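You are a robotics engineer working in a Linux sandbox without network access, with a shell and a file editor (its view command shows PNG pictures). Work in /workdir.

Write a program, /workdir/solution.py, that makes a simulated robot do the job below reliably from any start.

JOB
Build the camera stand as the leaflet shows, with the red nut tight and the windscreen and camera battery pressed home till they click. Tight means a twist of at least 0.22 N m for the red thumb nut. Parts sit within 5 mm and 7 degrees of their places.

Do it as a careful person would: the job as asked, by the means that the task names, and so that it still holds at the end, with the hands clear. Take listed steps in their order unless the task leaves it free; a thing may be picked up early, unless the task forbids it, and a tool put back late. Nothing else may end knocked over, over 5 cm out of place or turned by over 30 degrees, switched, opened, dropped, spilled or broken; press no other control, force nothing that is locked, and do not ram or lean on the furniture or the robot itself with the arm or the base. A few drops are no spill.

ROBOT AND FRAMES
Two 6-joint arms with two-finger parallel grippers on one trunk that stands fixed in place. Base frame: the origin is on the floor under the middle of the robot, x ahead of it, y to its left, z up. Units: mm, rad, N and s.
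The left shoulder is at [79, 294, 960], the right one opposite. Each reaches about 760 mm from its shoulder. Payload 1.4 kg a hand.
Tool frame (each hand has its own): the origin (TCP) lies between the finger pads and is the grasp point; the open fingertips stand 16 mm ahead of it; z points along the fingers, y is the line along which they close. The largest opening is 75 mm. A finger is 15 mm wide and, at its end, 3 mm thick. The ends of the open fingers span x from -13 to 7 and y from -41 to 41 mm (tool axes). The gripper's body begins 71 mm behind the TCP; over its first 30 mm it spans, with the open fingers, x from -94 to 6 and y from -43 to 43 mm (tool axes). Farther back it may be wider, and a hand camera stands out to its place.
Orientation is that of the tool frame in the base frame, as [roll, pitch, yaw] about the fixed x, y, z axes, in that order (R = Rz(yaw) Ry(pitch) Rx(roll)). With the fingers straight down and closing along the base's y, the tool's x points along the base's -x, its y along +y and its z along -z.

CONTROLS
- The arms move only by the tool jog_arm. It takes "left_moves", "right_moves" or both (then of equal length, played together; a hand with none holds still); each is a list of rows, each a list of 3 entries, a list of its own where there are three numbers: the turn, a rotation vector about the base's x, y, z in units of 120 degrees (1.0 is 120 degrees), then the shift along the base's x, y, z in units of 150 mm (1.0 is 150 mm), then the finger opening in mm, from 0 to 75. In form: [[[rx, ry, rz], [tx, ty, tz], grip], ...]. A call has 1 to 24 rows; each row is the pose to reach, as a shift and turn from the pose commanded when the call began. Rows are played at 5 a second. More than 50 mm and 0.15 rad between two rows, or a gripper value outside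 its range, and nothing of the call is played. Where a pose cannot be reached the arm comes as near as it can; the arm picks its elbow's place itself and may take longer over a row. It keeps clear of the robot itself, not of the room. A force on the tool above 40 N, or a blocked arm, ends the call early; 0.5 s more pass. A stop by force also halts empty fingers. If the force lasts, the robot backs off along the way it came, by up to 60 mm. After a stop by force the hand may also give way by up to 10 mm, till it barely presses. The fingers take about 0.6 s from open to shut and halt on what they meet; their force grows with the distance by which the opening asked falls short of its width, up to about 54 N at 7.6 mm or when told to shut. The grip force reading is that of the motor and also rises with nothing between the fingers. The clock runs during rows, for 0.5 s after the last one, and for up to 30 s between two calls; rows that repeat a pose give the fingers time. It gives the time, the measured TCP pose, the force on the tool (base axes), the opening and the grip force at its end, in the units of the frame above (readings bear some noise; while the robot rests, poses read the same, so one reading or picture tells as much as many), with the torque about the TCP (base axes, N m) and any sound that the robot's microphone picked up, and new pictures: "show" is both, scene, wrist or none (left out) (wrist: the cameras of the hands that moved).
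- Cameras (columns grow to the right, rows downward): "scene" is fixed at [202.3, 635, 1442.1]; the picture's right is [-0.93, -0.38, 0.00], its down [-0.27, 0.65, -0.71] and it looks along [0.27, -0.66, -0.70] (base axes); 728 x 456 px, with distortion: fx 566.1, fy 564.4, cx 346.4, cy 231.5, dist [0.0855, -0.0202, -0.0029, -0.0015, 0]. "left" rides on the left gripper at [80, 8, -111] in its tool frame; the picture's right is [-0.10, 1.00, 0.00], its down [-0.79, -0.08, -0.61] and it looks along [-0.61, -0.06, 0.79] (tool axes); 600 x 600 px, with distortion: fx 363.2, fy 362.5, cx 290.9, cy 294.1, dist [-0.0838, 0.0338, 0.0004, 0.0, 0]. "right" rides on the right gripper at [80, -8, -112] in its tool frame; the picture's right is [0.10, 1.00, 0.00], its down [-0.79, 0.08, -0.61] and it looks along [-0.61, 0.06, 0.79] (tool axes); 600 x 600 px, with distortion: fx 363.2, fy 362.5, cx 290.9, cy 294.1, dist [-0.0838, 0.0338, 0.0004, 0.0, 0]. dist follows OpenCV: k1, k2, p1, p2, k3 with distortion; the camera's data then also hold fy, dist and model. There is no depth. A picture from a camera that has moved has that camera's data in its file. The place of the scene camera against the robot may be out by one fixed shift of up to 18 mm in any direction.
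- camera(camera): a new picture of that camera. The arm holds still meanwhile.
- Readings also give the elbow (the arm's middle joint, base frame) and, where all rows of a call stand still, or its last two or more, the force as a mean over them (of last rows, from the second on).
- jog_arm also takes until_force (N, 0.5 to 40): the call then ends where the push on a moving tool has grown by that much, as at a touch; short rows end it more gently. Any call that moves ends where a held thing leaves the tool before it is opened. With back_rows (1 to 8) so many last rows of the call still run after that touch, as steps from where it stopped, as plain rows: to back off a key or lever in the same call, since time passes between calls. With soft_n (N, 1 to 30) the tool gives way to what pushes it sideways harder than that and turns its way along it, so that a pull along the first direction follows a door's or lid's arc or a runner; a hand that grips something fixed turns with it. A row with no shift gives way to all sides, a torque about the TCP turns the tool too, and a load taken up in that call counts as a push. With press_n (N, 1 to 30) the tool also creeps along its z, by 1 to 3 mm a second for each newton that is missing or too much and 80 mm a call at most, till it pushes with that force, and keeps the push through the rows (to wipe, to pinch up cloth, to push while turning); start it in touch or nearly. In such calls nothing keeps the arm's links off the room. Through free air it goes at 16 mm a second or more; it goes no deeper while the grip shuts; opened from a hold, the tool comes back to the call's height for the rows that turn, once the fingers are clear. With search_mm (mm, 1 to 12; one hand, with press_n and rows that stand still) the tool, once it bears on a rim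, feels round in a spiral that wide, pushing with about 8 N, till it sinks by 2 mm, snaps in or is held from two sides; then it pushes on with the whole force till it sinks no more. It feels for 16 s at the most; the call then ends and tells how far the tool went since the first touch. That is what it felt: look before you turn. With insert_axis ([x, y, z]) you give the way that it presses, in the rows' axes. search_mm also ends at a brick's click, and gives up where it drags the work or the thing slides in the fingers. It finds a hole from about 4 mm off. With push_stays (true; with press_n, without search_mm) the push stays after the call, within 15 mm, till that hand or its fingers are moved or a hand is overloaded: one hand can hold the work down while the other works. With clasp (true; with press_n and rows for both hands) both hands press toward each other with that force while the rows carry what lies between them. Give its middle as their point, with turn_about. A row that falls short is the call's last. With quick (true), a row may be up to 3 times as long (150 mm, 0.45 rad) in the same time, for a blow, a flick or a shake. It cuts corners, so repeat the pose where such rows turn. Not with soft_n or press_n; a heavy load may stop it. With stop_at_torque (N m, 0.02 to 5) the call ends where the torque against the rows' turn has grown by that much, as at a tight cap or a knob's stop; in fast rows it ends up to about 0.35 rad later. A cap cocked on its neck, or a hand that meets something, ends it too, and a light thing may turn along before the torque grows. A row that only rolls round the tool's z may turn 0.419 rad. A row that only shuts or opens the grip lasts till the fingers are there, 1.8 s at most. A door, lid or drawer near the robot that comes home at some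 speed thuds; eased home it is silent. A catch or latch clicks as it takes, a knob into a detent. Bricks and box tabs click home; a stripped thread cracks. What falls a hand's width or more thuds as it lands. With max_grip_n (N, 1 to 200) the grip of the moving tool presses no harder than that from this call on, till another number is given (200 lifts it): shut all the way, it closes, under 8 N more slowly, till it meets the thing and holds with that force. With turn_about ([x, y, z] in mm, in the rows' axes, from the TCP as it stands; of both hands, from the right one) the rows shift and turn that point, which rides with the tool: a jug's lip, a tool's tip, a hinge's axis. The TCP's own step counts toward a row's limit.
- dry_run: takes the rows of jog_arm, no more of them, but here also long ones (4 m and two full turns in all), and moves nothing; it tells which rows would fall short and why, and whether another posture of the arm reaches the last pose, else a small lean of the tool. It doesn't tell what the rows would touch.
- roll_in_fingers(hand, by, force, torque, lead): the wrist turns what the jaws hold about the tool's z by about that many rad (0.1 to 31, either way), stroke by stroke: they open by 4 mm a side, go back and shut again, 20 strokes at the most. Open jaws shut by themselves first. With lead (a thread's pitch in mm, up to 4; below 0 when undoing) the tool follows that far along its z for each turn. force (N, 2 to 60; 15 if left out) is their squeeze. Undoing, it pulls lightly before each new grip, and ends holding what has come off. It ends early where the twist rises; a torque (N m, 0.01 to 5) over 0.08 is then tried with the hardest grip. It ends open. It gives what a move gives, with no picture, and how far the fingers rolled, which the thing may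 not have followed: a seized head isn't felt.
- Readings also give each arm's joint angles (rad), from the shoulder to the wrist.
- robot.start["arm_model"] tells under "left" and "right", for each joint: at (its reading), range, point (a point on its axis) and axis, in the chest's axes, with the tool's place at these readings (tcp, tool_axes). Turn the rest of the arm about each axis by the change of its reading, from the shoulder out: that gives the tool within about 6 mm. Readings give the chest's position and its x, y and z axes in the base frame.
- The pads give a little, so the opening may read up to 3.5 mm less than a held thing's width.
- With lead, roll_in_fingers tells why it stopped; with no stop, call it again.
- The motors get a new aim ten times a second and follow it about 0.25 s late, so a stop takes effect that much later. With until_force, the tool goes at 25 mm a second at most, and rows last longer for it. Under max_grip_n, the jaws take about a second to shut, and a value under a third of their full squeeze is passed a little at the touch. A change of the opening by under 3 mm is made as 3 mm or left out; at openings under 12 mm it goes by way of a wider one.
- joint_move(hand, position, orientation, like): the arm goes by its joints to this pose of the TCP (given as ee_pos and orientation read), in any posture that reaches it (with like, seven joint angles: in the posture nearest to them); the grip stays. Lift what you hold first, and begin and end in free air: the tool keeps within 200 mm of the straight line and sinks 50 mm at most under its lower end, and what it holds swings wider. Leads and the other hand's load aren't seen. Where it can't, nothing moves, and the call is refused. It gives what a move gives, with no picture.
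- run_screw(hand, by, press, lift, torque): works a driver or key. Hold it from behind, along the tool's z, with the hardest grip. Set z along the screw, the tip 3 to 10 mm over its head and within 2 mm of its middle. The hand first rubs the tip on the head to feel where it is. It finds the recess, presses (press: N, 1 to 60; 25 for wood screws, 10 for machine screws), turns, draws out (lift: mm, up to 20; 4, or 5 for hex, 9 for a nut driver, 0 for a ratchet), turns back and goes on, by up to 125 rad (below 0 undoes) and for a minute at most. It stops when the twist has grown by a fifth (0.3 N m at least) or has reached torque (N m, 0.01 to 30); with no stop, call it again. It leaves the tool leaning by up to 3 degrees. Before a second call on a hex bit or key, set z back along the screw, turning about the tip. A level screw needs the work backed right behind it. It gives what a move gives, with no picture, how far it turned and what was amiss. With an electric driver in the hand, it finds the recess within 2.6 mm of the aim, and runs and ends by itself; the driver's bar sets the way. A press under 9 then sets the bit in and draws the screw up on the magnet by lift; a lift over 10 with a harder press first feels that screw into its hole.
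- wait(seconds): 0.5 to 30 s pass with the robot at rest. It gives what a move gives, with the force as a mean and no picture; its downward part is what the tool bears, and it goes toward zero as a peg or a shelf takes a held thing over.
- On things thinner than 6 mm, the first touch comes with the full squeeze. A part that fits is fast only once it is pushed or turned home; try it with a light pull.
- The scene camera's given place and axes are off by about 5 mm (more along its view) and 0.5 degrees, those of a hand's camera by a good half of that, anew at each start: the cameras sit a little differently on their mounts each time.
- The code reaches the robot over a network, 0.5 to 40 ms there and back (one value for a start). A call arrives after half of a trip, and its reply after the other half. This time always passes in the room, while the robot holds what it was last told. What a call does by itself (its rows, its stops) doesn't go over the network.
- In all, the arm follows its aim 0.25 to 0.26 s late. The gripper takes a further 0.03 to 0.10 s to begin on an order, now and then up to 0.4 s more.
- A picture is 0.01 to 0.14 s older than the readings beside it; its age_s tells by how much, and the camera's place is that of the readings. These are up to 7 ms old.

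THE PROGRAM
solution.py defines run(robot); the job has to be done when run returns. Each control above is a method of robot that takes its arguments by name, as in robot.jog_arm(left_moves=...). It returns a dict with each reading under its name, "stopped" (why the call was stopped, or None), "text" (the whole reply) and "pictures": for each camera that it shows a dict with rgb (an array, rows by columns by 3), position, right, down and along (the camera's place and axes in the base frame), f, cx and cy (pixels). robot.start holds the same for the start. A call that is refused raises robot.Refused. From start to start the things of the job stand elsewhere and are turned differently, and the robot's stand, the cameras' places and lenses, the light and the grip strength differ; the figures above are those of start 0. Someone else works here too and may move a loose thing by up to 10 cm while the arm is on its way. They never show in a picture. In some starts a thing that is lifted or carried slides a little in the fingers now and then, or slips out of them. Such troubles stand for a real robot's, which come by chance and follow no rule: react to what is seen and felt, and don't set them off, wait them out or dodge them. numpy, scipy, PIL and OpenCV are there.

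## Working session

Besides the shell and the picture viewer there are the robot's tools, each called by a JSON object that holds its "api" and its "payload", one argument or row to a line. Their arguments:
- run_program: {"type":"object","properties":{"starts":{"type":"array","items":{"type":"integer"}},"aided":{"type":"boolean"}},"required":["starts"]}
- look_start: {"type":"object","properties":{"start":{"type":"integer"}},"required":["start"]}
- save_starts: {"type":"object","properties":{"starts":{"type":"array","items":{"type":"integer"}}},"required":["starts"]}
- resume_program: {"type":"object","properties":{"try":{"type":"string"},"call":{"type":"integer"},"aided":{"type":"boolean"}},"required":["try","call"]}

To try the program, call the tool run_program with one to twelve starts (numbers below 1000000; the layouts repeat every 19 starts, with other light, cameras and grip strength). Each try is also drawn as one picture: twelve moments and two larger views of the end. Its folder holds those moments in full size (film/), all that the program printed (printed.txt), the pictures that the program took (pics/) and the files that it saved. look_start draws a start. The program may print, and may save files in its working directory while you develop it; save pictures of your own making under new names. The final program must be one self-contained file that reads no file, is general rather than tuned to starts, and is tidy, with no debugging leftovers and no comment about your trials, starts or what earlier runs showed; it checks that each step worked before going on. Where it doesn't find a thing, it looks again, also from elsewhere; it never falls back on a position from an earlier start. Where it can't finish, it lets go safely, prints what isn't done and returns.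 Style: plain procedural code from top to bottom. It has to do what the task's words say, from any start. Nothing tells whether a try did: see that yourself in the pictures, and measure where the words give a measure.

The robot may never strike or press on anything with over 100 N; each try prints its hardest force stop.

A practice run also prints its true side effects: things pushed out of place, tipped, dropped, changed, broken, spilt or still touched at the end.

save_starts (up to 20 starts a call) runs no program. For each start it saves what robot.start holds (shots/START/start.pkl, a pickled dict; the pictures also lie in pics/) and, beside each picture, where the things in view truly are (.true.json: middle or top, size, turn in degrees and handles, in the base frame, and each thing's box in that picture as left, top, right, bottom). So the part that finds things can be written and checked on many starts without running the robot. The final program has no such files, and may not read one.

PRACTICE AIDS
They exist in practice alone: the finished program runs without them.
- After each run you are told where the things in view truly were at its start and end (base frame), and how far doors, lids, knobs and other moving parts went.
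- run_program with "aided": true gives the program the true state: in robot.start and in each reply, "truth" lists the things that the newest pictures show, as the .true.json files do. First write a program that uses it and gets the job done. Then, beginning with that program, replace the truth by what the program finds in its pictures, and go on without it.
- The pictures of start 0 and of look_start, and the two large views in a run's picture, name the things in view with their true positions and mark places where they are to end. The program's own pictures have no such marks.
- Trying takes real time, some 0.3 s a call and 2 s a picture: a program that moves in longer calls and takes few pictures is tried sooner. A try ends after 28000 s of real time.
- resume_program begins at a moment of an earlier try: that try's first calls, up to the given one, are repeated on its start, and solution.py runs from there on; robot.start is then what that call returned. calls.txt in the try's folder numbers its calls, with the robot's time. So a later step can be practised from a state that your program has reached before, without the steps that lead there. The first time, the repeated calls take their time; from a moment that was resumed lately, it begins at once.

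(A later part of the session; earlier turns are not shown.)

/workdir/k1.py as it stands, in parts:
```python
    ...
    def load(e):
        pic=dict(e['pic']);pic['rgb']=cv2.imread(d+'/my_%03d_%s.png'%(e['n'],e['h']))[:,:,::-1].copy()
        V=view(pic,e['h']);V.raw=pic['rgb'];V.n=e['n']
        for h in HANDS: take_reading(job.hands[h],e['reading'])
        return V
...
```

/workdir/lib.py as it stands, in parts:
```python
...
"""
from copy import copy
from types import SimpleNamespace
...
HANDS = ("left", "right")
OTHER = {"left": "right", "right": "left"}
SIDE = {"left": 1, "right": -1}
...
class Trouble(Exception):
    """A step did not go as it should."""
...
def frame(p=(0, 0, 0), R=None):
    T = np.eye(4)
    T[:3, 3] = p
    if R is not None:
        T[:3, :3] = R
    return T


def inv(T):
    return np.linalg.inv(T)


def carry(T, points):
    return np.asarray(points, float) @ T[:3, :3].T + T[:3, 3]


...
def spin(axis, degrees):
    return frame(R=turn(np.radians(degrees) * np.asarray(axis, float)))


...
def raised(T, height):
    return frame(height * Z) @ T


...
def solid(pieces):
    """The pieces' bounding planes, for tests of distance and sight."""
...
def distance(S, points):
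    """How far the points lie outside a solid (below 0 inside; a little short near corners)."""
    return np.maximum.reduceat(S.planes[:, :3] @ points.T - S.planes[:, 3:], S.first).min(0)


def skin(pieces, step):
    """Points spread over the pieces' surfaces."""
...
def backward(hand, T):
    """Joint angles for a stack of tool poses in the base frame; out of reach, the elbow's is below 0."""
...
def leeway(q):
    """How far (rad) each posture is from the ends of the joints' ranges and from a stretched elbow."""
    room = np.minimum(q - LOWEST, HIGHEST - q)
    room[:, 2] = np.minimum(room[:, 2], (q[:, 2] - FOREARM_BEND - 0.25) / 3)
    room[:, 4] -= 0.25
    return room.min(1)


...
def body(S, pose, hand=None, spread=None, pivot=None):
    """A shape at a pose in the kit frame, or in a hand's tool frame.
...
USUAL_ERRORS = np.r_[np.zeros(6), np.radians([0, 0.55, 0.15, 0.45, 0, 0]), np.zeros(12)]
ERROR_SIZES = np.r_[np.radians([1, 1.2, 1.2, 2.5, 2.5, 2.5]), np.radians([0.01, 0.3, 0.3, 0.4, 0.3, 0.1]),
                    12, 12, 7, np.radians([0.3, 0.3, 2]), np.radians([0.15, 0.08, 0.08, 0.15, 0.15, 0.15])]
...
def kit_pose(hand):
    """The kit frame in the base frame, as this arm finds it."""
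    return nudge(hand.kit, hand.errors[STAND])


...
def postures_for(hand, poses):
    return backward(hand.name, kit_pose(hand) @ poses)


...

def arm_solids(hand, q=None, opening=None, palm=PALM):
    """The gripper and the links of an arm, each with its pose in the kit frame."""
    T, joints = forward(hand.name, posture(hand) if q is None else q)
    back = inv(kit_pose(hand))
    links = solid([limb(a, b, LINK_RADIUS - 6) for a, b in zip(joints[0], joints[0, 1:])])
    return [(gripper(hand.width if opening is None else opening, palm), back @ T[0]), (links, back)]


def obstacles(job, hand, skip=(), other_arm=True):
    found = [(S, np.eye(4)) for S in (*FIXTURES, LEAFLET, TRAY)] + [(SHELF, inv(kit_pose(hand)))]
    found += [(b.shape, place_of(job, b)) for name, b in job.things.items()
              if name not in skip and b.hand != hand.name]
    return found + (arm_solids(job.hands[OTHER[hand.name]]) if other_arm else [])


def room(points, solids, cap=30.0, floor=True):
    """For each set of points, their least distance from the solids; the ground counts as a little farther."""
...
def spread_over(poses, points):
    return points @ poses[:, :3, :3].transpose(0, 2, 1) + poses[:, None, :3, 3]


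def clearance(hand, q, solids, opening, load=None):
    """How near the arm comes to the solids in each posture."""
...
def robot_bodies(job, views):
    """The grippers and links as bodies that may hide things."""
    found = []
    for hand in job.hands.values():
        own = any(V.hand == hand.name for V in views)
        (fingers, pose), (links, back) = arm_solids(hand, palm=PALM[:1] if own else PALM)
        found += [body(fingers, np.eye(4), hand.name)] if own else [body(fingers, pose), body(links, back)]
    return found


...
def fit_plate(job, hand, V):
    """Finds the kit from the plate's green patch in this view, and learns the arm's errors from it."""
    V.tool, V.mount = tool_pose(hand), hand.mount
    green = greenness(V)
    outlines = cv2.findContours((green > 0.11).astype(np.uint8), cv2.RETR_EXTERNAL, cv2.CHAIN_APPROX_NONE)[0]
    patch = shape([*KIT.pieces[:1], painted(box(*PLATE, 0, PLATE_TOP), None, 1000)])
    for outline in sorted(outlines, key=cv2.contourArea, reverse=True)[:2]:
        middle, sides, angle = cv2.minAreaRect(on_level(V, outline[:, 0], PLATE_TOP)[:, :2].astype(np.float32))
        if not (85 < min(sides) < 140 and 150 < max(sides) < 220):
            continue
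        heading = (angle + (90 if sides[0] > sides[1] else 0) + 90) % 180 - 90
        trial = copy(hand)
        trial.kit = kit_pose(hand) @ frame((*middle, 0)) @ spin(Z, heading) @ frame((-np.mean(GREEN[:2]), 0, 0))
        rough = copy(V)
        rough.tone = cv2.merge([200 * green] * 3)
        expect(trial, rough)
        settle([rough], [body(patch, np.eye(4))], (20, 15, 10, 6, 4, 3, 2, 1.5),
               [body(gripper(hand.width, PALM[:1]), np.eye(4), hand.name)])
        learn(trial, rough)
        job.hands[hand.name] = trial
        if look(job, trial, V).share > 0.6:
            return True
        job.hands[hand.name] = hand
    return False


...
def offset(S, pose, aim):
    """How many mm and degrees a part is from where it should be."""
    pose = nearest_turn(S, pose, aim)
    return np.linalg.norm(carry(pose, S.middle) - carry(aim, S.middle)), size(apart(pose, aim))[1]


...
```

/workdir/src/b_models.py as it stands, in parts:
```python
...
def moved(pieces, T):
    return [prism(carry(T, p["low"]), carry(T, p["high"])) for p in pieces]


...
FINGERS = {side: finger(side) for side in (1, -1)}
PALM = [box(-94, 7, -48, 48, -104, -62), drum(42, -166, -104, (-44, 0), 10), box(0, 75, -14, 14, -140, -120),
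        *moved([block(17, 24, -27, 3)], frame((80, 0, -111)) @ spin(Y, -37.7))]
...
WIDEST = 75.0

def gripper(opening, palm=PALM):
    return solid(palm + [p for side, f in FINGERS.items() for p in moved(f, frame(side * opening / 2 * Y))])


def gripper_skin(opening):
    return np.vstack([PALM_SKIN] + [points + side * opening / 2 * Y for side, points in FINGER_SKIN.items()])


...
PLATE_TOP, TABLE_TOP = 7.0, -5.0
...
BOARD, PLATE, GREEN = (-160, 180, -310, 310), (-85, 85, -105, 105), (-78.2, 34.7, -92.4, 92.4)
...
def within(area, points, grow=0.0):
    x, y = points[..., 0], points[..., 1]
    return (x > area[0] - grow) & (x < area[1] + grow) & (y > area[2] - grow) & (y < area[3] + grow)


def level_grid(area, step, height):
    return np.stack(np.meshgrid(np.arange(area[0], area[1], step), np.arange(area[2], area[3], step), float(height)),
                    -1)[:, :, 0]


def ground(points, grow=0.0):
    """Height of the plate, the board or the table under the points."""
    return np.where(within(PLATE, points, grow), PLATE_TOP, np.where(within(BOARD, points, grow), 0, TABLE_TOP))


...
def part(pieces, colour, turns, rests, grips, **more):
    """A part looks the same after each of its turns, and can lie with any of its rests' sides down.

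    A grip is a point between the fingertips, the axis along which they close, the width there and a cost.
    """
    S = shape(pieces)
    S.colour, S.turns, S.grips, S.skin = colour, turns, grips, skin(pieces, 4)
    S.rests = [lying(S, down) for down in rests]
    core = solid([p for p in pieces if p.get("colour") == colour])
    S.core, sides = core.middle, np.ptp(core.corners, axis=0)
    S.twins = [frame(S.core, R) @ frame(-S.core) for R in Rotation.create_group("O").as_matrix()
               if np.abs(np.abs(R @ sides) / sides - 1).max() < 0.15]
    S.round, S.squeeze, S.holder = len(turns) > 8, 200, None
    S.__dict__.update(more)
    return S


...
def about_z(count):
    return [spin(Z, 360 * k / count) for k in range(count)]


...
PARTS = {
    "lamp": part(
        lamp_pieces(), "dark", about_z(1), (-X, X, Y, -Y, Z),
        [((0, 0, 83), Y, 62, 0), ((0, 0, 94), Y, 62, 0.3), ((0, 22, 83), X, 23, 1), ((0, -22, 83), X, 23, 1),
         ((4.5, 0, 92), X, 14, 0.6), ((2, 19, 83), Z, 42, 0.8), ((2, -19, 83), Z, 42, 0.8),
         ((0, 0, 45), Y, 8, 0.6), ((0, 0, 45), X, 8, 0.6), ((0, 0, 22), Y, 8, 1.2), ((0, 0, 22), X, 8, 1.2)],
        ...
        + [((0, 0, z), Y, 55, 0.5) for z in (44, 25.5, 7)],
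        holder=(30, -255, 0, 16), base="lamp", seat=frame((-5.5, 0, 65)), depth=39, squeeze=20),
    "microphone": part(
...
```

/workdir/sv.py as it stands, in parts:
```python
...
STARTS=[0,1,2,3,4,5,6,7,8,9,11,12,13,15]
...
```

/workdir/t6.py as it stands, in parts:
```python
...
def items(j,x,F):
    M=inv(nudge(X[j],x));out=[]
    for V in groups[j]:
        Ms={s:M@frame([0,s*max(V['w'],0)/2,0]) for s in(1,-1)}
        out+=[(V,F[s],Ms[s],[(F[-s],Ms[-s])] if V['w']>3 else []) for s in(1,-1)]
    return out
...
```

```bash
cd /workdir; cat src/h_finding.py src/z_run.py dev.py; cat k4.py sv.py lay.py mont.py
```

```text
# ---------------------------------------------------------------- finding the parts

WORK_AREA = (-200, 225, -480, 480)
HUES = {"red": (-6, 20), "orange": (-53, 15), "yellow": (-78, 13), "blue": (138, 25)}
PAST_THE_EDGE = box(-600, -186, -900, 900, -60, TABLE_TOP)
PLAIN = ("silver", "white")
RESTING = (3, 3, 2, 5, 5, 8)


def colour_map(V, colour):
    """From 1 where the picture has this colour to -1 where it has not."""
    if colour not in V.maps:
        r, g, b = np.log((V.rgb + 4) / (V.white + 4).astype(np.float32)).transpose(2, 0, 1)
        strength, light = np.hypot(r - g, b - g), np.maximum(np.maximum(r, g), b)
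        if colour in HUES:
            hue, width = HUES[colour]
            value = np.minimum((strength - 0.33) / 0.1, (width - np.abs(np.degrees(np.arctan2(b - g, r - g)) - hue)) / 6)
        elif colour == "dark":
            value = np.minimum((-0.52 - light) / 0.12, (0.3 - strength) / 0.08)
        elif colour == "light":
            value = np.maximum((light + 0.6) / 0.12, (strength - 0.17) / 0.06)
        else:
            usual = cv2.medianBlur(np.clip(80 * light + 160, 0, 255).astype(np.uint8), 75)
            odd = np.maximum(np.abs(light - (usual - 160.0) / 80), cv2.medianBlur(np.uint8(100 * np.minimum(strength, 2)), 75) / 300)
            value = np.minimum((odd - 0.1) / 0.06, (0.25 - strength) / 0.08)
        V.maps[colour] = np.clip(value, -1, 1).astype(np.float32)
    return V.maps[colour]


def outline(V, piece, pose):
    """The outline of a convex piece in the picture, or None."""
    corners = np.vstack([piece["low"], piece["high"]]) if "planes" in piece else piece["edges"][:, 0]
    points = carry(inv(lens_pose(V)) @ pose, corners)
    points = points[points[:, 2] > 20]
    return cv2.convexHull(np.round(project(V, points)).astype(np.int32)) if len(points) > 2 else None


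def unexplained(V, colour, others):
    """1 where the picture may show a part of this colour, 0 where something known stands."""
    mask = np.ones(V.rgb.shape[:2], np.float32)
    known = [(p, np.eye(4)) for p in KIT.pieces[3:]]
    if colour not in HUES:
        for piece, value in ((PAST_THE_EDGE, 0), (KIT.pieces[2], 0), (KIT.pieces[0], 1)):
            edge = np.concatenate([np.linspace(a, b, 12) for a, b in piece["edges"][:, :2]])
            polygon = outline(V, dict(edges=edge[:, None]), np.eye(4))
            if polygon is not None:
                cv2.fillConvexPoly(mask, polygon, value)
    for piece, pose in known + [(p, body_pose(V, b)) for b in V.robot + others for p in b.shape.pieces]:
        polygon = outline(V, piece, pose) if "planes" in piece else None
        if polygon is not None:
            cv2.fillConvexPoly(mask, polygon, 0)
    return cv2.erode(mask, np.ones((5, 5)))


def figure(V, S, pose):
    """The part as the view would show it: 1 for its colour, 2 for a light patch; and where that cut-out lies."""
    eye = carry(inv(pose), lens_pose(V)[:3, 3])
    polygons = [(outline(V, p, pose), 1 if "planes" in p else 2) for p in S.pieces if p.get("colour") == S.colour
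                or p.get("colour") == "light" and unit(eye - p["edges"][0, 0]) @ p["edges"][0, 2] > 0.15]
    if any(polygon is None for polygon, _ in polygons):
        return None, None
    x, y, width, height = cv2.boundingRect(np.vstack([polygon for polygon, _ in polygons]))
    if max(width, height) > 900:
        return None, None
    drawing = np.zeros((height, width), np.uint8)
    for polygon, value in polygons:
        cv2.fillConvexPoly(drawing, polygon - (x, y), value)
    return drawing, np.array([x, y])


def cut_out(image, corner, shape_):
    return cv2.warpAffine(image, np.c_[np.eye(2), -corner], shape_[::-1], flags=cv2.INTER_NEAREST)


def colour_match(V, S, pose, mask):
    """The area in mm2 that has the expected colour less that which has not, and the whole area in view."""
    drawing, corner = figure(V, S, pose)
    if drawing is None:
        return 0.0, 0.0
    weight = cut_out(mask, corner, drawing.shape) * (np.linalg.norm(
        carry(pose, S.middle) - lens_pose(V)[:3, 3]) / V.lens[0, 0]) ** 2
    match = sum((cut_out(colour_map(V, colour), corner, drawing.shape) * weight)[drawing == value].sum()
                for value, colour in ((1, S.colour), (2, "light")))
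    return match, weight[drawing > 0].sum()


def seeds(S, views, masks):
    """The places with most of the part's colour, each with the view that shows it best."""
    grid = level_grid(WORK_AREA, 5, carry(S.rests[0], S.core)[2])
    flat = grid.reshape(-1, 3)
    maps = [(sample(cv2.GaussianBlur((colour_map(V, S.colour) + 0.7) * mask, (0, 0), 9), pixels(V, flat))
             * in_sight(V, flat, [])).reshape(grid.shape[:2]) for V, mask in zip(views, masks)]
    total = np.sum(maps, 0) * ~within(TRAY_AREA, grid, -10) * np.where(grid[..., 0] > BOARD[1], 0.6, 1)
    for _ in range(5):
        k = np.unravel_index(total.argmax(), total.shape)
        if total[k] < 0.25:
            return
        total[np.linalg.norm(grid - grid[k], axis=2) < 45] = 0
        yield grid[k], int(np.argmax([m[k] / np.linalg.norm(lens_pose(V)[:3, 3] - grid[k]) ** 0.3
                                      for m, V in zip(maps, views)]))


def guesses(S, V, mask, seed):
    """Ways in which the part could lie near a seed, by how well its outline covers its colour."""
    evidence, level, spot, found = colour_map(V, S.colour) * mask, float(ground(seed)), pixels(V, seed), []
    patch = np.maximum(evidence, colour_map(V, "light") * mask * 0.5)
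    for rest in S.rests:
        for yaw in range(0, 360, 10):
            pose = spin(Z, yaw) @ rest
            core = carry(pose, S.core)
            drawing, corner = figure(V, S, frame(on_level(V, spot, level + core[2])[0] - core) @ pose)
            if drawing is None:
                continue
            pad = max(drawing.shape) * 2 // 3
            window = np.add(drawing.shape, 2 * pad).tolist()
            match = sum(cv2.matchTemplate(cut_out(image, corner - pad, window), np.float32(drawing == value), cv2.TM_CCORR)
                        for value, image in ((1, evidence), (2, patch)) if (drawing == value).any())
            _, score, _, shift = cv2.minMaxLoc(match)
            there = on_level(V, spot + shift - pad, level + core[2])[0]
            found.append((score, frame(there - core + (ground(there) - level) * Z) @ pose))
    kept, top = [], max([score for score, _ in found], default=0)
    for score, pose in sorted(found, key=lambda f: -f[0]):
        if score > 0.6 * top and len(kept) < 5 and not any(alike(S, pose, T) for T in kept):
            kept.append(pose)
    return kept


def alike(S, A, B):
    """Whether the part's coloured body has about the same outline in two poses."""
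    return (np.linalg.norm(carry(A, S.core) - carry(B, S.core)) < 15
            and any(size(apart(nearest_turn(S, A @ T, B), B))[1] < 15 for T in S.twins))


def nearest_turn(S, pose, aim):
    """Of the poses in which the part looks as in this one, the one turned most like aim."""
    best = max((pose @ T for T in S.turns), key=lambda T: np.trace(T[:3, :3].T @ aim[:3, :3]))
    if S.round:
        D = best[:3, :3].T @ aim[:3, :3]
        best = best @ spin(Z, np.degrees(np.arctan2(D[1, 0] - D[0, 1], D[0, 0] + D[1, 1])))
    return best


def offset(S, pose, aim):
    """How many mm and degrees a part is from where it should be."""
    pose = nearest_turn(S, pose, aim)
    return np.linalg.norm(carry(pose, S.middle) - carry(aim, S.middle)), size(apart(pose, aim))[1]


def twins(S, pose):
    """The other poses in which the part's coloured body fills the same room."""
    found = [pose]
    for T in S.twins:
        if all(differ(S, pose @ T, other, 6, 25) for other in found) and carry(pose @ T, S.corners)[:, 2].min() > -15:
            found.append(pose @ T)
    return found[1:]


def differ(S, A, B, mm, degrees):
    shift, angle = offset(S, A, B)
    return shift > mm or angle > degrees


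def rate(S, pose, views, masks, others, spread=RESTING):
    """Fits a guess to the views that show it and tells how well it agrees with them."""
    used = [k for k, V in enumerate(views) if in_sight(V, carry(pose, S.skin[::20]), [
        (b.shape, body_pose(V, b), 0) for b in V.robot]).mean() > 0.3]
    b = body(S, pose, spread=spread)
    b.score, b.share, b.match, b.seen = -np.inf, 0, 0, 0
    if used:
        settle([copy(views[k]) for k in used], [b], (4, 3, 3, 2, 1.5, 1, 1), [body(KIT, np.eye(4)), *others])
        match, area = np.sum([colour_match(views[k], S, b.pose, masks[k]) for k in used], 0)
        usual = max(np.abs(T[2, :3] - b.pose[2, :3]).max() < 0.5 for T in [S.rests[0] @ T for T in S.turns] + [np.eye(4)])
        b.match = match / max(area, 1)
        b.score = b.met - 0.55 * b.seen + match / (40 if S.colour in PLAIN else 12) + 15 * usual
    return b


def plausible(b):
    if b.shape.colour in PLAIN:
        return b.share > 0.6 and b.seen > 50
    return b.share > 0.52 and b.match > 0.25 and b.seen > 30


def search(job, name, views, hints=()):
    """All the ways in which the views allow the part to lie, the best first."""
    S, others = PARTS[name], things_as_seen(job, [], (name,))
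    masks = [unexplained(V, S.colour, others) for V in views]
    found = [rate(S, pose, views, masks, others, (1.5, 1.5, 2, 2, 2, 3)) for pose in hints]
    for seed, k in seeds(S, views, masks):
        if any(plausible(b) and b.share > 0.72 for b in found):
            break
        first = sorted((rate(S, pose, views, masks, others) for pose in guesses(S, views[k], masks[k], seed)),
                       key=lambda b: -b.score)
        found += first
        for b in first[:2]:
            found += [rate(S, pose, views, masks, others) for pose in twins(S, b.pose)]
    found = sorted(filter(plausible, found), key=lambda b: -b.score)
    return [b for k, b in enumerate(found) if all(differ(S, b.pose, o.pose, 6, 25) for o in found[:k])]


def holder_poses(S):
    return [frame(S.holder[:3]) @ T for T in about_z(4 if len(S.turns) == 1 else 1)] if S.holder else []


def run(robot):
    job = SimpleNamespace(robot=robot, hands={name: new_hand(name, robot.start) for name in HANDS}, things={}, heard="")
    for hand in job.hands.values():
        hand.kit = frame((450, 50, 745))
        hand.mount = fit_mount(hand, view(robot.start["pictures"][hand.name], hand.name))[1]
    job.things["unknown"] = body(solid([box(-330, 330, -450, 450, 0, 70), box(30, 190, 50, 300, 0, 192)]), np.eye(4))
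    views = []
    park(job, job.hands["right"])
    for name, spots in (("left", ((-110, 150), (50, 280))), ("right", ((-120, -130), (0, -320), (130, -100)))):
        unknown = job.things["unknown"]
        views.append(find_kit(job, name))
        hand = job.hands[name]
        if name == "left":
            job.hands["right"].kit = hand.kit
        for spot in spots:
            travel(job, hand, viewpoint(job, hand, square(30, 30, 75, spot) - 0 * Z, (270, 320, 370), from_above))
            views.append(look(job, hand))
        park(job, hand)
    job.views = views
    return job


import pickle, time, traceback
np.set_printoptions(precision=1, suppress=True, linewidth=200)
_run = run
_view = view
def view(picture, hand):
    V = _view(picture, hand); V.raw = picture["rgb"]; V.pic = {k: v for k, v in picture.items() if k != "rgb"}
    return V
def run(robot):
    job = _run(robot)
    out = []
    for V in job.views:
        out.append(dict(pic=dict(V.pic, rgb=V.raw), hand=V.hand, tool=V.tool, mount=V.mount, doubt=V.doubt, robot=V.robot))
    pickle.dump(out, open("views.pkl", "wb"))
    print([round(V.share, 2) for V in job.views])
from sv import *
import sys
res={}
for s in ([int(a) for a in sys.argv[1:]] or STARTS):
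    views=survey(s);job=SimpleNamespace(things={},hands={});t=time.time();line=f'{s:2d} '
    for n in ('post','microphone','diffuser','nut','arm','windscreen','battery','lamp','camera'):
        S=PARTS[n];f=search(job,n,views,holder_poses(S));c=centre(s,n)
        if not f: line+=f'{n[:3]} NONE | ';continue
        b=f[0];job.things[n]=b;e=np.linalg.norm(carry(b.pose,S.middle)-c) if c is not None else -1
        line+=f'{n[:3]} {e:.1f} {b.share:.2f}/{b.match:.1f} m{b.score-f[1].score if len(f)>1 else 999:.0f}{" BAD" if e>4 else ""}| '
    print(line,'%.1fs'%(time.time()-t),'lamp x up %.1f'%job.things['lamp'].pose[2,0] if 'lamp' in job.things else '');res[s]={n:b.pose for n,b in job.things.items()}
if len(sys.argv)==1: pickle.dump(res,open('tmp/found.pkl','wb'))
from lib import *
import pickle,glob,lay,time
from mont import mont
np.set_printoptions(precision=2,suppress=True,linewidth=200)
NAMES=dict(lamp='small lamp',diffuser='white diffuser',microphone='silver microphone',windscreen='orange windscreen',post='silver post',arm='blue camera arm',nut='red thumb nut',camera='black camera',battery='yellow camera battery')
def survey(s):
    f=sorted(glob.glob(f'runs/00[78]_start{s}/views.pkl'))[-1];out=[]
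    for d in pickle.load(open(f,'rb')):
        V=view(d['pic'],d['hand']);V.raw=d['pic']['rgb'];V.tool,V.mount,V.doubt,V.robot=d['tool'],d['mount'],d['doubt'],[body(gripper(75,PALM[:1]),np.eye(4),V.hand)]
        b=body(KIT,np.eye(4));W=copy(V);W.doubt=np.eye(6)*1e-10;settle([W],[b],(1,));V.share=b.share
        if V.share<.65:
            V.doubt=np.diag([8,8,8,.03,.03,.03])**2;rng=np.random.default_rng(0);V=max((fit_kit(V,[],(14,10,7,5,3,2,1.5,1,1),rng.normal(size=6)*[6,6,6,.02,.02,.02]) for k in range(20)),key=lambda V:V.met);V.doubt=V.left
        V.white=np.median(sample(V.rgb,pixels(V,BOARD_POINTS[in_sight(V,BOARD_POINTS,[(V.robot[0].shape,V.tool,3)])])),0)
        if V.share>0.65: out.append(V)
    return out
def centre(s,n):
    t=lay.truth(s).get(NAMES[n])
    return None if t is None else np.array(t['centre'])-[*lay.KITS[s],745]
STARTS=[0,1,2,3,4,5,6,7,8,9,11,12,13,15]
def overlay(V,items,centre,half,px=220,extra=None):
    """items: (shape,pose,colour)"""
    c=pixels(V,np.array(centre,float));hw=half*363/np.linalg.norm(lens_pose(V)[:3,3]-centre);sc=px/(2*hw)
    A=np.array([[-sc,0,px/2+sc*c[0]],[0,-sc,px/2+sc*c[1]]])
    src=(255*(V.raw[:,:,::-1]/255.)**0.7).astype(np.uint8) if extra is None else cv2.cvtColor(np.uint8(127+127*extra),cv2.COLOR_GRAY2BGR)
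    im=cv2.warpAffine(src,A,(px,px),flags=cv2.INTER_CUBIC)
    for S,T,col in items:
        i=edges_in_sight(V,S,T,[(o.shape,body_pose(V,o),1) for o in V.robot])
        for u in pixels(V,carry(T,S.P[i]))@A[:,:2].T+A[:,2]: cv2.circle(im,(int(u[0]*8),int(u[1]*8)),5,col,-1,cv2.LINE_AA,3)
    return im
import json,glob,numpy as np
KITS={0:(498,0),1:(448,0),2:(498,100),3:(448,100),4:(448,50),5:(498,-50),6:(448,100),7:(448,100),8:(498,150),9:(448,150),10:(498,0),11:(448,50),12:(398,50),13:(498,-50),14:(498,100),15:(448,50),16:(448,0),17:(448,-50),18:(498,0)}
def truth(s):
    out={}
    for f in sorted(glob.glob(f'shots/{s}/pics/*.true.json')):
        d=json.load(open(f))
        for e in (d if isinstance(d,list) else d.get('things',d)): out[e['name']]=e
    return out
if __name__=='__main__':
    for s in range(10,19):
        t=truth(s);k=np.array([*KITS[s],745])
        line=f'{s:2d} K({k[0]:.0f},{k[1]:.0f}) '
        for n,a in (('small lamp','L'),('blue camera arm','A'),('black camera','C'),('red thumb nut','N'),('orange windscreen','W'),('yellow camera battery','B')):
            if n in t:
                e=t[n];c=np.array(e['centre'])-k;line+=f"{a}({c[0]:.0f},{c[1]:.0f},{c[2]:.0f} y{e.get('yaw',0):.0f} t{e.get('tilt',0):.0f}) "
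            else: line+=a+'? '
        print(line)
    for s in range(19):
        t=truth(s);k=np.array([*KITS[s],745])
        print(s,[(n[:9],list(np.array(t[n]['centre'])-k),t[n]['size'],t[n]['yaw']) for n in ('stand leaflet','grey tray') if n in t].__repr__().replace('np.float64',''))
import sys,cv2,numpy as np,glob,os
def mont(fs,out='tmp/m.png',cols=3,crop=None,scale=1.0,rot=True,gamma=1.0):
    ims=[]
    for f in fs:
        im=cv2.imread(f) if isinstance(f,str) else f
        if crop: im=im[crop[1]:crop[3],crop[0]:crop[2]]
        if gamma!=1: im=(255*(im/255.)**gamma).astype(np.uint8)
        if rot: im=cv2.rotate(im,cv2.ROTATE_180)
        if scale!=1: im=cv2.resize(im,None,fx=scale,fy=scale,interpolation=cv2.INTER_CUBIC if scale>1 else cv2.INTER_AREA)
        im=np.ascontiguousarray(im)
        if isinstance(f,str): cv2.putText(im,os.path.basename(f)[:-4],(3,14),0,0.5,(0,255,255),1)
        ims.append(im)
    H=max(i.shape[0] for i in ims);W=max(i.shape[1] for i in ims)
    ims=[cv2.copyMakeBorder(i,0,H-i.shape[0],0,W-i.shape[1],0) for i in ims]
    while len(ims)%cols: ims.append(np.zeros_like(ims[0]))
    cv2.imwrite(out,np.vstack([np.hstack(ims[i:i+cols]) for i in range(0,len(ims),cols)]))
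```

View /workdir/start0/pics/000_scene.png

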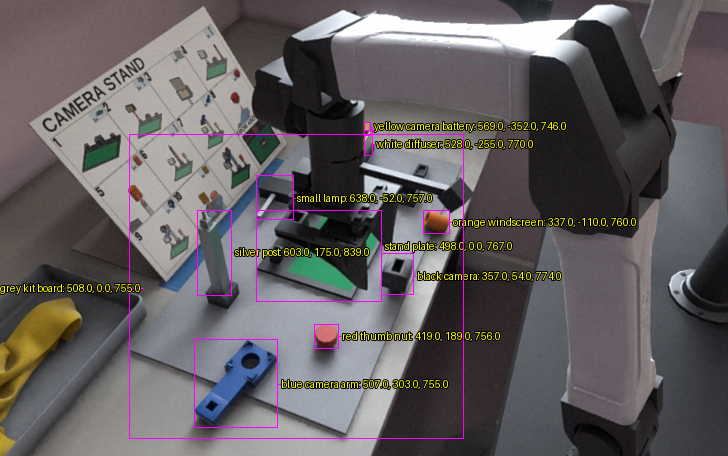

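```bash
cd /workdir; python lay.py | head -9; ls runs; ls runs/008_start0 2>/dev/null; ls runs/007_start0; cat runs/007_start0/printed.txt | head; cat explib.py | head -60
```

```text
10 K(498,0) L(131,-94,12 y-28 t90) A(47,308,10 y39 t0) C(-143,22,29 y-31 t0) N(-43,154,11 y-32 t0) W(-155,-166,14 y153 t90) B(59,-272,6 y-179 t90) 
11 K(448,50) L(148,-167,12 y179 t90) A(111,271,10 y32 t0) C(-90,-165,31 y-90 t0) N(49,150,11 y76 t0) W(-172,-2,12 y-135 t98) B(-19,-344,1 y-158 t90) 
12 K(398,50) L(110,-105,31 y-30 t90) A(0,285,10 y9 t0) C(-152,-60,29 y-141 t0) N(-119,152,11 y75 t0) W(-172,-121,12 y-137 t98) B(-135,-183,6 y-70 t90) 
13 K(498,-50) L(69,-156,11 y-175 t89) A(-34,197,10 y-103 t0) C(-144,43,29 y-121 t0) N(-168,-92,9 y84 t23) W(-30,-141,14 y-13 t90) B(-50,-325,3 y73 t91) 
14 K(498,100) L(66,-178,12 y-155 t90) A(25,185,10 y-179 t0) C(-134,-4,29 y-60 t0) N(-153,142,11 y16 t0) W(-130,70,14 y129 t90) B(-79,-292,6 y81 t90) 
15 K(448,50) L(141,-113,12 y-123 t89) A(99,288,10 y-91 t0) C(-90,-165,31 y-90 t0) N(5,153,11 y37 t0) W(-145,-88,14 y-49 t90) B(-90,-356,1 y-145 t90) 
16 K(448,0) L(133,-177,12 y-176 t90) A(99,284,10 y97 t0) C(-156,21,29 y-178 t0) N(-31,138,11 y-88 t0) W(-47,-142,14 y-19 t90) B(-22,-234,6 y-35 t90) 
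17 K(448,-50) L(130,-180,12 y177 t90) A(49,235,10 y0 t0) C(-159,92,29 y11 t0) N(-146,151,11 y-36 t0) W(11,-172,14 y148 t90) B(117,-337,1 y90 t90) 
18 K(498,0) L(140,65,12 y-23 t90) A(6,239,10 y155 t0) C(-126,-71,29 y-18 t0) N(44,138,11 y-102 t0) W(-137,-173,14 y150 t90) B(-20,-209,6 y34 t90) 
002_start12
003_start11
004_start12
005_start5
006_start1
007_start0
007_start8
008_start1
008_start11
008_start12
008_start13
008_start15
008_start2
008_start3
008_start4
008_start5
008_start6
008_start7
008_start9
calls.txt
film
film.png
pics
printed.txt
solution.py
views.pkl
left 0.87 [-196.7   86.8  378.5] [ 0.5  0.2 -0.9]
left 0.89 [-199.9  123.2  330.9] [ 0.5  0.3 -0.8]
left 0.85 [-40.4 301.9 332.4] [ 0.3  0.2 -0.9]
right 0.8 [ -90.8 -122.1  385.8] [-0.   0.4 -0.9]
right 0.84 [-118.2 -218.7  330.2] [-0.2  0.6 -0.8]
right 0.83 [ -80.8 -362.6  330.6] [ 0.3  0.5 -0.8]
right 0.8 [  41.7 -128.3  326.6] [ 0.1  0.3 -0.9]
[490.3   5.5 743.3] [-0.4 -0.1  0.7  2.8  1.4 -0. ] [  85.1    9.6 -111.5]
[493.5  -1.1 742.7] [ 0.  -0.5  0.4  0.5  0.2 -1.3] [  79.4   -8.3 -112.3]
import cv2, pickle, time
G={}
LOG=[]
def pose(r,h):
    return np.array(r[h+'_ee_pos']), Rot.from_euler('xyz', r[h+'_orientation']).as_matrix()
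def joints(r,h): return np.array(r[h+'_joint angles'])[[0,1,3,4,5,6]]
def init(robot):
    G['robot']=robot;G['r']=robot.start
    G['cmd']={h:pose(robot.start,h) for h in('left','right')}
    G['grip']={'left':75,'right':75};G['n']=0
def keep(r,what,**kw):
    G['n']+=1
    LOG.append(dict(n=G['n'],what=what,r={k:v for k,v in r.items() if k!='pictures'},cmd=dict(G['cmd']),**kw))
def play(h,poses,grip=None,**kw):
    grip=G['grip'][h] if grip is None else grip
    G['grip'][h]=grip
    for i in range(0,len(poses),24):
        p0,R0=G['cmd'][h]
        rows=[[list(map(float,Rot.from_matrix(R@R0.T).as_rotvec()/np.radians(120))),list(map(float,(p-p0)/150)),float(grip)] for p,R in poses[i:i+24]]
        r=G['robot'].jog_arm(**{h+'_moves':rows},**kw)
        G['r']=r;G['cmd'][h]=poses[i:i+24][-1]
        extra=[l for l in r['text'].split('\n') if not l.startswith(('left_','right_','chest','time','left joints','right joints'))]
        if r['stopped'] or extra: print('   !!',r['stopped'],extra)
        if r['stopped']: G['cmd'][h]=pose(r,h)
        keep(r,'jog',h=h)
        if r['stopped']: break
    return r
def line(h,p,R,step=30,turn=0.1,hold=0,**kw):
    p0,R0=G['cmd'][h];d=np.array(p,float)-p0;w=Rot.from_matrix(R@R0.T).as_rotvec()
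    n=int(max(np.linalg.norm(d)/step,np.linalg.norm(w)/turn))+1
    ps=[(p0+d*k/n,Rot.from_rotvec(w*k/n).as_matrix()@R0) for k in range(1,n+1)]
    return play(h,ps+ps[-1:]*hold,**kw)
def go(h,p,R,hold=1,**kw):
    p=np.array(p,float)
    q0,e0=ik(h,*G['cmd'][h],joints(G['r'],h))
    q1,e=ik(h,p,R)
    if e>1: print('unreachable',h,p,e);return None
    n=1
    while True:
        ps=[fk(h,q0+(q1-q0)*k/n) for k in range(n+1)]
        if all(np.linalg.norm(a[0]-b[0])<40 and Rot.from_matrix(a[1]@b[1].T).magnitude()<0.12 for a,b in zip(ps,ps[1:])):break
        n+=1
    return play(h,ps[1:]+ps[-1:]*hold,**kw)
def snap(c,tag=''):
    r=G['robot'].camera(camera=c)
    p=r['pictures'][c]
    keep(r,'cam',h=c,tag=tag,pic={k:v for k,v in p.items() if k!='rgb'},reading={k:v for k,v in G['r'].items() if k!='pictures'})
    cv2.imwrite('my_%03d_%s.png'%(G['n'],c),p['rgb'][:,:,::-1])
    return r
def save(): pickle.dump(LOG,open('log.pkl','wb'))
def azim(h,p): return np.degrees(np.arctan2(p[1]-(300 if h=='left' else -300),p[0]-60))
def ori(yaw,tilt,roll=0): return rz(yaw)@ry(-tilt)@DOWN@rz(roll)
def show(h):
    r=G['r'];p,R=pose(r,h);c=G['cmd'][h]
    print(h,'t',r['time'],'p',p,'err',p-c[0],np.degrees(Rot.from_matrix(R@c[1].T).as_rotvec()),'F',r[h+'_wrist_force'],'T',r[h+'_wrist_torque'],'w',r[h+'_width'],r[h+'_gripper_force'])
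```

```bash
cd /workdir; cat > src/i_grasps.py <<'EOF'


# ---------------------------------------------------------------- choosing grasps

FINGERTIP, APPROACH, REGRASP = 15.7, 45.0, 3.0


def backed(T, length):
    return T @ frame((0, 0, -length))


def opened(width, by=15):
    return min(width + by, WIDEST)


def grasps_of(S):
    """The tool poses, in the part's frame, in which the fingers hold the part and touch it nowhere else."""
    if not hasattr(S, "grasps"):
        rows = []
        for point, axis, width, cost in S.grips:
            across = np.roll(axis, 1)
            middle = frame(point, np.c_[np.cross(axis, across), axis, across])
            shut, wide = gripper(width + 1), gripper(opened(width))
            for angle, flip, (beyond, extra) in product(range(0, 360, 15), (0, 180), ((13, 0), (8, 0.2), (3, 0.7))):
                T = backed(middle @ spin(Y, angle) @ spin(Z, flip), FINGERTIP - beyond)
                points = carry(inv(T), S.skin[::2])
                if distance(shut, points).min() > 0 and distance(wide, np.vstack([points, points + 20 * Z])).min() > 2.5:
                    rows.append((T, width, cost + extra))
        S.grasps = grasp_list(*zip(*rows))
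    return S.grasps


def grasp_list(poses, widths, costs):
    return SimpleNamespace(poses=np.array(poses), widths=np.array(widths, float), costs=np.array(costs, float))


def tool_costs(hand, tools, widths, lift, solids, by=15):
    """What it costs to come to these tool poses from behind and to rise from them; inf where it cannot be done."""
    costs = np.full(len(tools), np.inf)
    i = np.flatnonzero((tools[:, 2, 2] < 0.5) & ((tools[:, 2, :3] @ OUTERMOST.T).min(1) + tools[:, 2, 3] > TABLE_TOP))
    postures = [postures_for(hand, T) for T in (tools[i], backed(tools[i], APPROACH), raised(tools[i], lift))]
    margin = np.min([leeway(q) for q in postures], 0)
    postures.append((2 * postures[0] + postures[1]) / 3)
    for width in set(widths[i[margin > 0.07]]):
        k = np.flatnonzero((margin > 0.07) & (widths[i] == width))
        if solids is None:
            free = room(spread_over(tools[i[k]], gripper(opened(width, by)).corners), [])
        else:
            free = np.min([clearance(hand, q[k], solids, opened(width, by)) for q in postures], 0)
        costs[i[k]] = np.where(free > 3.5, 3 * np.maximum(0, 0.3 - margin[k]) + 0.2 * np.maximum(0, 7 - free), np.inf)
    return costs


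def access(hand, S, grasps, pose, lift, solids=None, by=15):
    """What each grasp costs with the part at this pose, and the turn of the part that suits it best."""
    poses = pose @ np.array(S.turns)
    tools = (poses[:, None] @ grasps.poses).reshape(-1, 4, 4)
    costs = tool_costs(hand, tools, np.tile(grasps.widths, len(poses)), lift, solids, by).reshape(len(poses), -1)
    return costs.min(0), poses[costs.argmin(0)]


def seat_of(job, name):
    S = PARTS[name]
    return S.seat if S.base == "kit" else job.things[S.base].pose @ S.seat


def lift_for(job, name):
    """How far a part has to rise to be clear of its holder or its seat."""
    S, pose = PARTS[name], job.things[name].pose
    if S.holder and np.linalg.norm(carry(pose, S.middle)[:2] - S.holder[:2]) < 10 and abs(pose[2, 2]) > 0.9:
        return S.holder[3] + 18
    if (S.base == "kit" or S.base in job.things) and offset(S, pose, seat_of(job, name))[0] < S.depth + 5:
        return S.depth + 18
    return 30.0


def resting_poses(job, name):
    """Poses in which a part may be set down: on the plate or the board, far from all else."""
    S, left = PARTS[name], job.hands["left"]
    spots = level_grid(BOARD, 10, 0).reshape(-1, 3)
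    spots[:, 2] = ground(spots)
    reach = S.radius + 6
    flat = within(PLATE, spots, -reach) | (within(BOARD, spots, -reach) & ~within(PLATE, spots, reach))
    spots = spots[flat]
    free = room(spots[:, None] + np.outer([15, 60, 120, 170], Z), obstacles(job, left, (name,), False), 110, False)
    score = np.where(free > reach + 12, free - 0.25 * np.linalg.norm(carry(kit_pose(left), spots)[:, :2] - (370, 0), axis=1),
                     -np.inf)
    poses = []
    for _ in range(4):
        if score.max() > -np.inf:
            spot = spots[score.argmax()]
            score[np.linalg.norm(spots - spot, axis=1) < 110] = -np.inf
            poses += [frame(spot) @ T @ rest for rest in S.rests[:S.firm] for T in about_z(12)]
    return poses


def meeting_poses(job, S):
    """Poses in which a part may be passed from hand to hand."""
    chance, count = np.random.default_rng(0), 1500
    poses = np.tile(np.eye(4), (count, 1, 1))
    poses[:, :3, :3] = Rotation.random(count, chance).as_matrix()
    kit = kit_pose(job.hands["left"])
    poses[:, :3, 3] = np.c_[chance.uniform(-130, -30, count), chance.uniform(-110, 110, count) - kit[1, 3],
                            chance.uniform(90, 220, count)]
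    return poses @ frame(-S.middle)


def hand_gaps(giver, width, takers):
    """The gap between one gripper that holds a part and the other as it comes to each of these grasps."""
    gaps = np.zeros(len(takers.poses))
    for taker_width in set(takers.widths):
        k = takers.widths == taker_width
        poses = np.concatenate([inv(giver) @ backed(takers.poses[k], length) for length in (0, 20)])
        first, second = opened(width, 10), opened(taker_width, 12)
        gaps[k] = np.minimum(room(spread_over(poses, gripper_skin(second)[::3]), [(gripper(first), np.eye(4))], 25, False),
                             room(spread_over(inv(poses), gripper_skin(first)[::3]), [(gripper(second), np.eye(4))], 25, False)
                             ).reshape(2, -1).min(0)
    return gaps


def varied(grasps, costs, count):
    """The cheapest grasps that are not much like each other."""
    costs, chosen = costs.copy(), []
    while len(chosen) < count and costs.min() < np.inf:
        chosen.append(costs.argmin())
        T = grasps.poses[chosen[-1]]
        costs[(np.linalg.norm(grasps.poses[:, :3, 3] - T[:3, 3], axis=1) < 7)
              & ((grasps.poses[:, :3, :3] * T[:3, :3]).sum((1, 2)) > 2.9)] = np.inf
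    return chosen


def meeting_costs(hand, meetings, poses):
    tools = (meetings[:, None] @ poses).reshape(-1, 4, 4)
    margin = np.minimum(leeway(postures_for(hand, tools)), leeway(postures_for(hand, backed(tools, APPROACH))))
    costs = np.where((margin > 0.12) & (tools[:, 2, 2] < 0.4), 3 * np.maximum(0, 0.35 - margin), np.inf)
    return costs.reshape(len(meetings), -1) + 0.002 * meetings[:, 2, 3:]


def handovers(job, S, giver, grasps, chosen, values):
    """For the giver's chosen grasps, what it costs to pass the part on to each of the other hand's good grasps."""
    taker = job.hands[OTHER[giver.name]]
    turns = S.turns[::max(1, len(S.turns) // 4)]
    good = varied(grasps, values + grasps.costs, 120 // len(turns))
    takers = grasp_list([T @ grasps.poses[k] for k in good for T in turns], np.repeat(grasps.widths[good], len(turns)),
                        np.repeat((values + grasps.costs)[good], len(turns)))
    if not good:
        return
    meetings = meeting_poses(job, S)
    taking = meeting_costs(taker, meetings, takers.poses) + takers.costs
    for k in chosen:
        gaps = hand_gaps(grasps.poses[k], grasps.widths[k], takers)
        costs = meeting_costs(giver, meetings, grasps.poses[k]) + taking + REGRASP
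        yield k, costs + np.where(gaps > 5, 0.1 * np.maximum(0, 20 - gaps), np.inf), meetings, takers


def seating_costs(job, name, grasps):
    S = PARTS[name]
    return {hand.name: access(hand, S, grasps, seat_of(job, name), S.depth + 25, obstacles(job, hand, (name,), False), 8)
            for hand in job.hands.values()}


def with_regrasp(job, name, grasps, values, wanted):
    """What finishing costs from each grasp if the part may first be set down or handed over once more."""
    S, better = PARTS[name], {side: costs.copy() for side, costs in values.items()}
    for pose in resting_poses(job, name):
        costs = {side: access(hand, S, grasps, pose, 30)[0] for side, hand in job.hands.items()}
        onward = min((costs[side] + grasps.costs + values[side]).min() for side in HANDS) + REGRASP
        better = {side: np.minimum(better[side], costs[side] + onward) for side in HANDS}
    for side, hand in job.hands.items():
        for k, costs, _, _ in handovers(job, S, hand, grasps, varied(grasps, wanted[side], 40), values[OTHER[side]]):
            better[side][k] = min(better[side][k], costs.min())
    return better


def values_by_regrasps(job, name):
    """What finishing costs from each of a part's grasps, with none, one and two more regrasps allowed."""
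    grasps = grasps_of(PARTS[name])
    values = {side: costs for side, (costs, _) in seating_costs(job, name, grasps).items()}
    wanted = yield values
    for _ in range(2):
        values = with_regrasp(job, name, grasps, values, wanted)
        wanted = yield values


def choose_pick(job, name):
    """The hand, the grasp and its width with which to pick a part up, and the part's pose for that grasp."""
    b, S = job.things[name], PARTS[name]
    grasps, lift = grasps_of(S), lift_for(job, name)
    if S.round and abs(b.pose[2, 2]) < 0.9:
        b.pose = b.pose @ spin(Z, np.degrees(np.arctan2(b.pose[2, 1], b.pose[2, 0])))
    picks = {side: access(hand, S, grasps, b.pose, lift, obstacles(job, hand, (name,), False))
             for side, hand in job.hands.items()}
    first = {side: picks[side][0] + grasps.costs for side in HANDS}
    values = {side: costs for side, (costs, _) in seating_costs(job, name, grasps).items()}
    for regrasps in range(3):
        side = min(HANDS, key=lambda side: (first[side] + values[side]).min())
        k = (first[side] + values[side]).argmin()
        if first[side][k] + values[side][k] < REGRASP * (regrasps + 1.5) or regrasps == 2:
            break
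        values = with_regrasp(job, name, grasps, values, first)
    if first[side][k] + values[side][k] == np.inf:
        raise Trouble(f"no grasp leads the {name} to its place")
    b.pose = picks[side][1][k]
    return job.hands[side], grasps.poses[k], grasps.widths[k], (regrasps, first[side][k], values[side][k])
EOF
sed -i 's/^from copy import copy$/from copy import copy\nfrom itertools import product/' src/a_geometry.py
python - <<'EOF'
import re
p='/workdir/src/b_models.py';s=open(p).read()
s=s.replace('''def gripper_skin(opening):''','''OUTERMOST = gripper(0).corners


def gripper_skin(opening):''')
s=s.replace('S.round, S.squeeze, S.holder = len(turns) > 8, 200, None','S.round, S.squeeze, S.holder, S.firm = len(turns) > 8, 200, None, len(rests)')
s=s.replace('depth=39, squeeze=20)','depth=39, squeeze=20, firm=0)')
s=s.replace('''def gripper(opening, palm=PALM):
    return solid(palm + [p for side, f in FINGERS.items() for p in moved(f, frame(side * opening / 2 * Y))])''','''@cache
def gripper(opening, bare=False):
    """The gripper; bare, it is as much of it as its own camera can see."""
    return solid(PALM[:1 if bare else None] + [
        p for side, f in FINGERS.items() for p in moved(f, frame(side * opening / 2 * Y))])''')
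open(p,'w').write(s)
p='/workdir/src/a_geometry.py';s=open(p).read()
s=s.replace('from itertools import product','from functools import cache\nfrom itertools import product');open(p,'w').write(s)
p='/workdir/src/f_motion.py';s=open(p).read()
s=s.replace('def arm_solids(hand, q=None, opening=None, palm=PALM):','def arm_solids(hand, q=None, opening=None, bare=False):').replace('else opening, palm)','else opening, bare)');open(p,'w').write(s)
p='/workdir/src/g_looking.py';s=open(p).read()
s=s.replace('arm_solids(hand, palm=PALM[:1] if own else PALM)','arm_solids(hand, bare=own)').replace('gripper(hand.width, PALM[:1])','gripper(hand.width, True)');open(p,'w').write(s)
EOF
sed -i 's/gripper(75,PALM\[:1\])/gripper(75,True)/' sv.py
cat src/*.py > lib.py
cat > p1.py <<'EOF'
from sv import *
import sys
def fake(s,things):
    hands={}
    for n in HANDS:
        hands[n]=SimpleNamespace(name=n,errors=USUAL_ERRORS,doubt=np.diag(ERROR_SIZES**2),kit=frame((*lay.KITS[s],745)),mount=frame((80,8*SIDE[n],-111))@spin(Y,-37.7)@spin(Z,90),white=None,grip=75,load=None,width=75)
        h=hands[n];h.read=frame((290,420*SIDE[n],1010))@spin(Y,180);h.q=h.q_seen=backward(n,h.read)[0];h.aim=h.read
    return SimpleNamespace(hands=hands,things={n:body(PARTS[n],T) for n,T in things.items()},heard='')
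def tilt(T): return 'tilt%.0f az%.0f'%(np.degrees(np.arccos(-T[2,2])),np.degrees(np.arctan2(T[1,2],T[0,2])))
if __name__=='__main__':
  found=pickle.load(open('tmp/found.pkl','rb'))
  for n,S in PARTS.items():
    t=time.time();print(n,len(grasps_of(S).poses),'%.1fs'%(time.time()-t),end='; ')
  print()
  for s in ([int(a) for a in sys.argv[1:]] or STARTS):
    job=fake(s,found[s]);line=f'{s:2d} '
    for n,S in PARTS.items():
        if n in job.things:
            t=time.time()
            try:
                h,G,w,info=choose_pick(job,n)
                line+=f'{n[:3]} {h.name[0]} r{info[0]} {info[1]:.1f}+{info[2]:.1f} w{w:.0f} {tilt(job.things[n].pose@G)} {time.time()-t:.0f}s| '
            except Trouble as e: line+=f'{n[:3]} FAIL {time.time()-t:.0f}s| '
        job.things[n]=body(S,seat_of(job,n))
    print(line,flush=True)
EOF
timeout 560 python p1.py 0 1 2 5 12
```

```text
lamp 993 0.8s; diffuser 1296 0.3s; microphone 548 0.2s; windscreen 576 0.1s; post 509 0.3s; arm 507 0.6s; nut 144 0.1s; camera 652 0.3s; battery 1152 0.2s; 
 0 lam FAIL 0s| dif FAIL 1s| mic r r0 0.0+0.0 w16 tilt60 az-0 1s| win r r0 1.0+0.8 w30 tilt48 az14 2s| pos l r0 0.0+0.0 w20 tilt60 az-0 0s| arm l r0 0.5+0.4 w32 tilt45 az79 0s| nut l r0 0.7+0.4 w32 tilt41 az-73 0s| cam l r0 0.2+0.2 w40 tilt45 az3 0s| bat FAIL 2s| 
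 1 lam r r2 1.9+9.5 w42 tilt32 az35 1s| dif FAIL 1s| mic r r0 0.0+0.0 w16 tilt61 az0 1s| win r r0 0.4+0.0 w30 tilt15 az-31 2s| pos l r0 0.0+0.0 w20 tilt75 az-0 0s| arm l r0 1.0+0.1 w32 tilt47 az-82 0s| nut l r0 0.2+0.4 w32 tilt43 az-54 0s| cam r r0 0.2+0.0 w40 tilt47 az89 0s| bat FAIL 2s| 
 2 lam l r2 2.4+6.0 w42 tilt46 az-26 0s| dif FAIL 1s| mic r r0 0.0+0.0 w16 tilt61 az-1 1s| win l r0 0.7+0.0 w30 tilt17 az92 1s| pos l r0 0.0+0.0 w20 tilt75 az-0 0s| arm FAIL 0s| nut l r0 0.2+0.4 w32 tilt48 az47 0s| cam l r0 0.2+0.0 w40 tilt47 az-11 0s| bat FAIL 2s| 
 5 lam r r0 0.0+0.4 w62 tilt46 az-1 0s| dif FAIL 1s| mic r r0 0.0+0.0 w16 tilt60 az15 1s| win r r0 0.5+0.2 w30 tilt31 az33 2s| pos l r0 0.0+0.0 w20 tilt75 az-0 0s| arm l r1 1.0+4.2 w32 tilt15 az47 0s| nut r r0 0.4+0.5 w32 tilt40 az-49 0s| cam r r0 0.2+0.0 w40 tilt58 az65 0s| bat FAIL 2s| 
12 lam r r1 1.2+4.2 w8 tilt30 az62 0s| dif FAIL 1s| mic r r0 0.0+0.0 w16 tilt61 az-0 2s| win r r1 0.7+3.2 w30 tilt23 az132 6s| pos l r0 0.0+0.0 w20 tilt60 az-0 0s| arm l r0 0.7+0.2 w32 tilt31 az98 0s| nut l r0 0.3+0.3 w32 tilt41 az-86 0s| cam l r1 0.0+3.2 w40 tilt0 az51 1s| bat FAIL 2s| 
```

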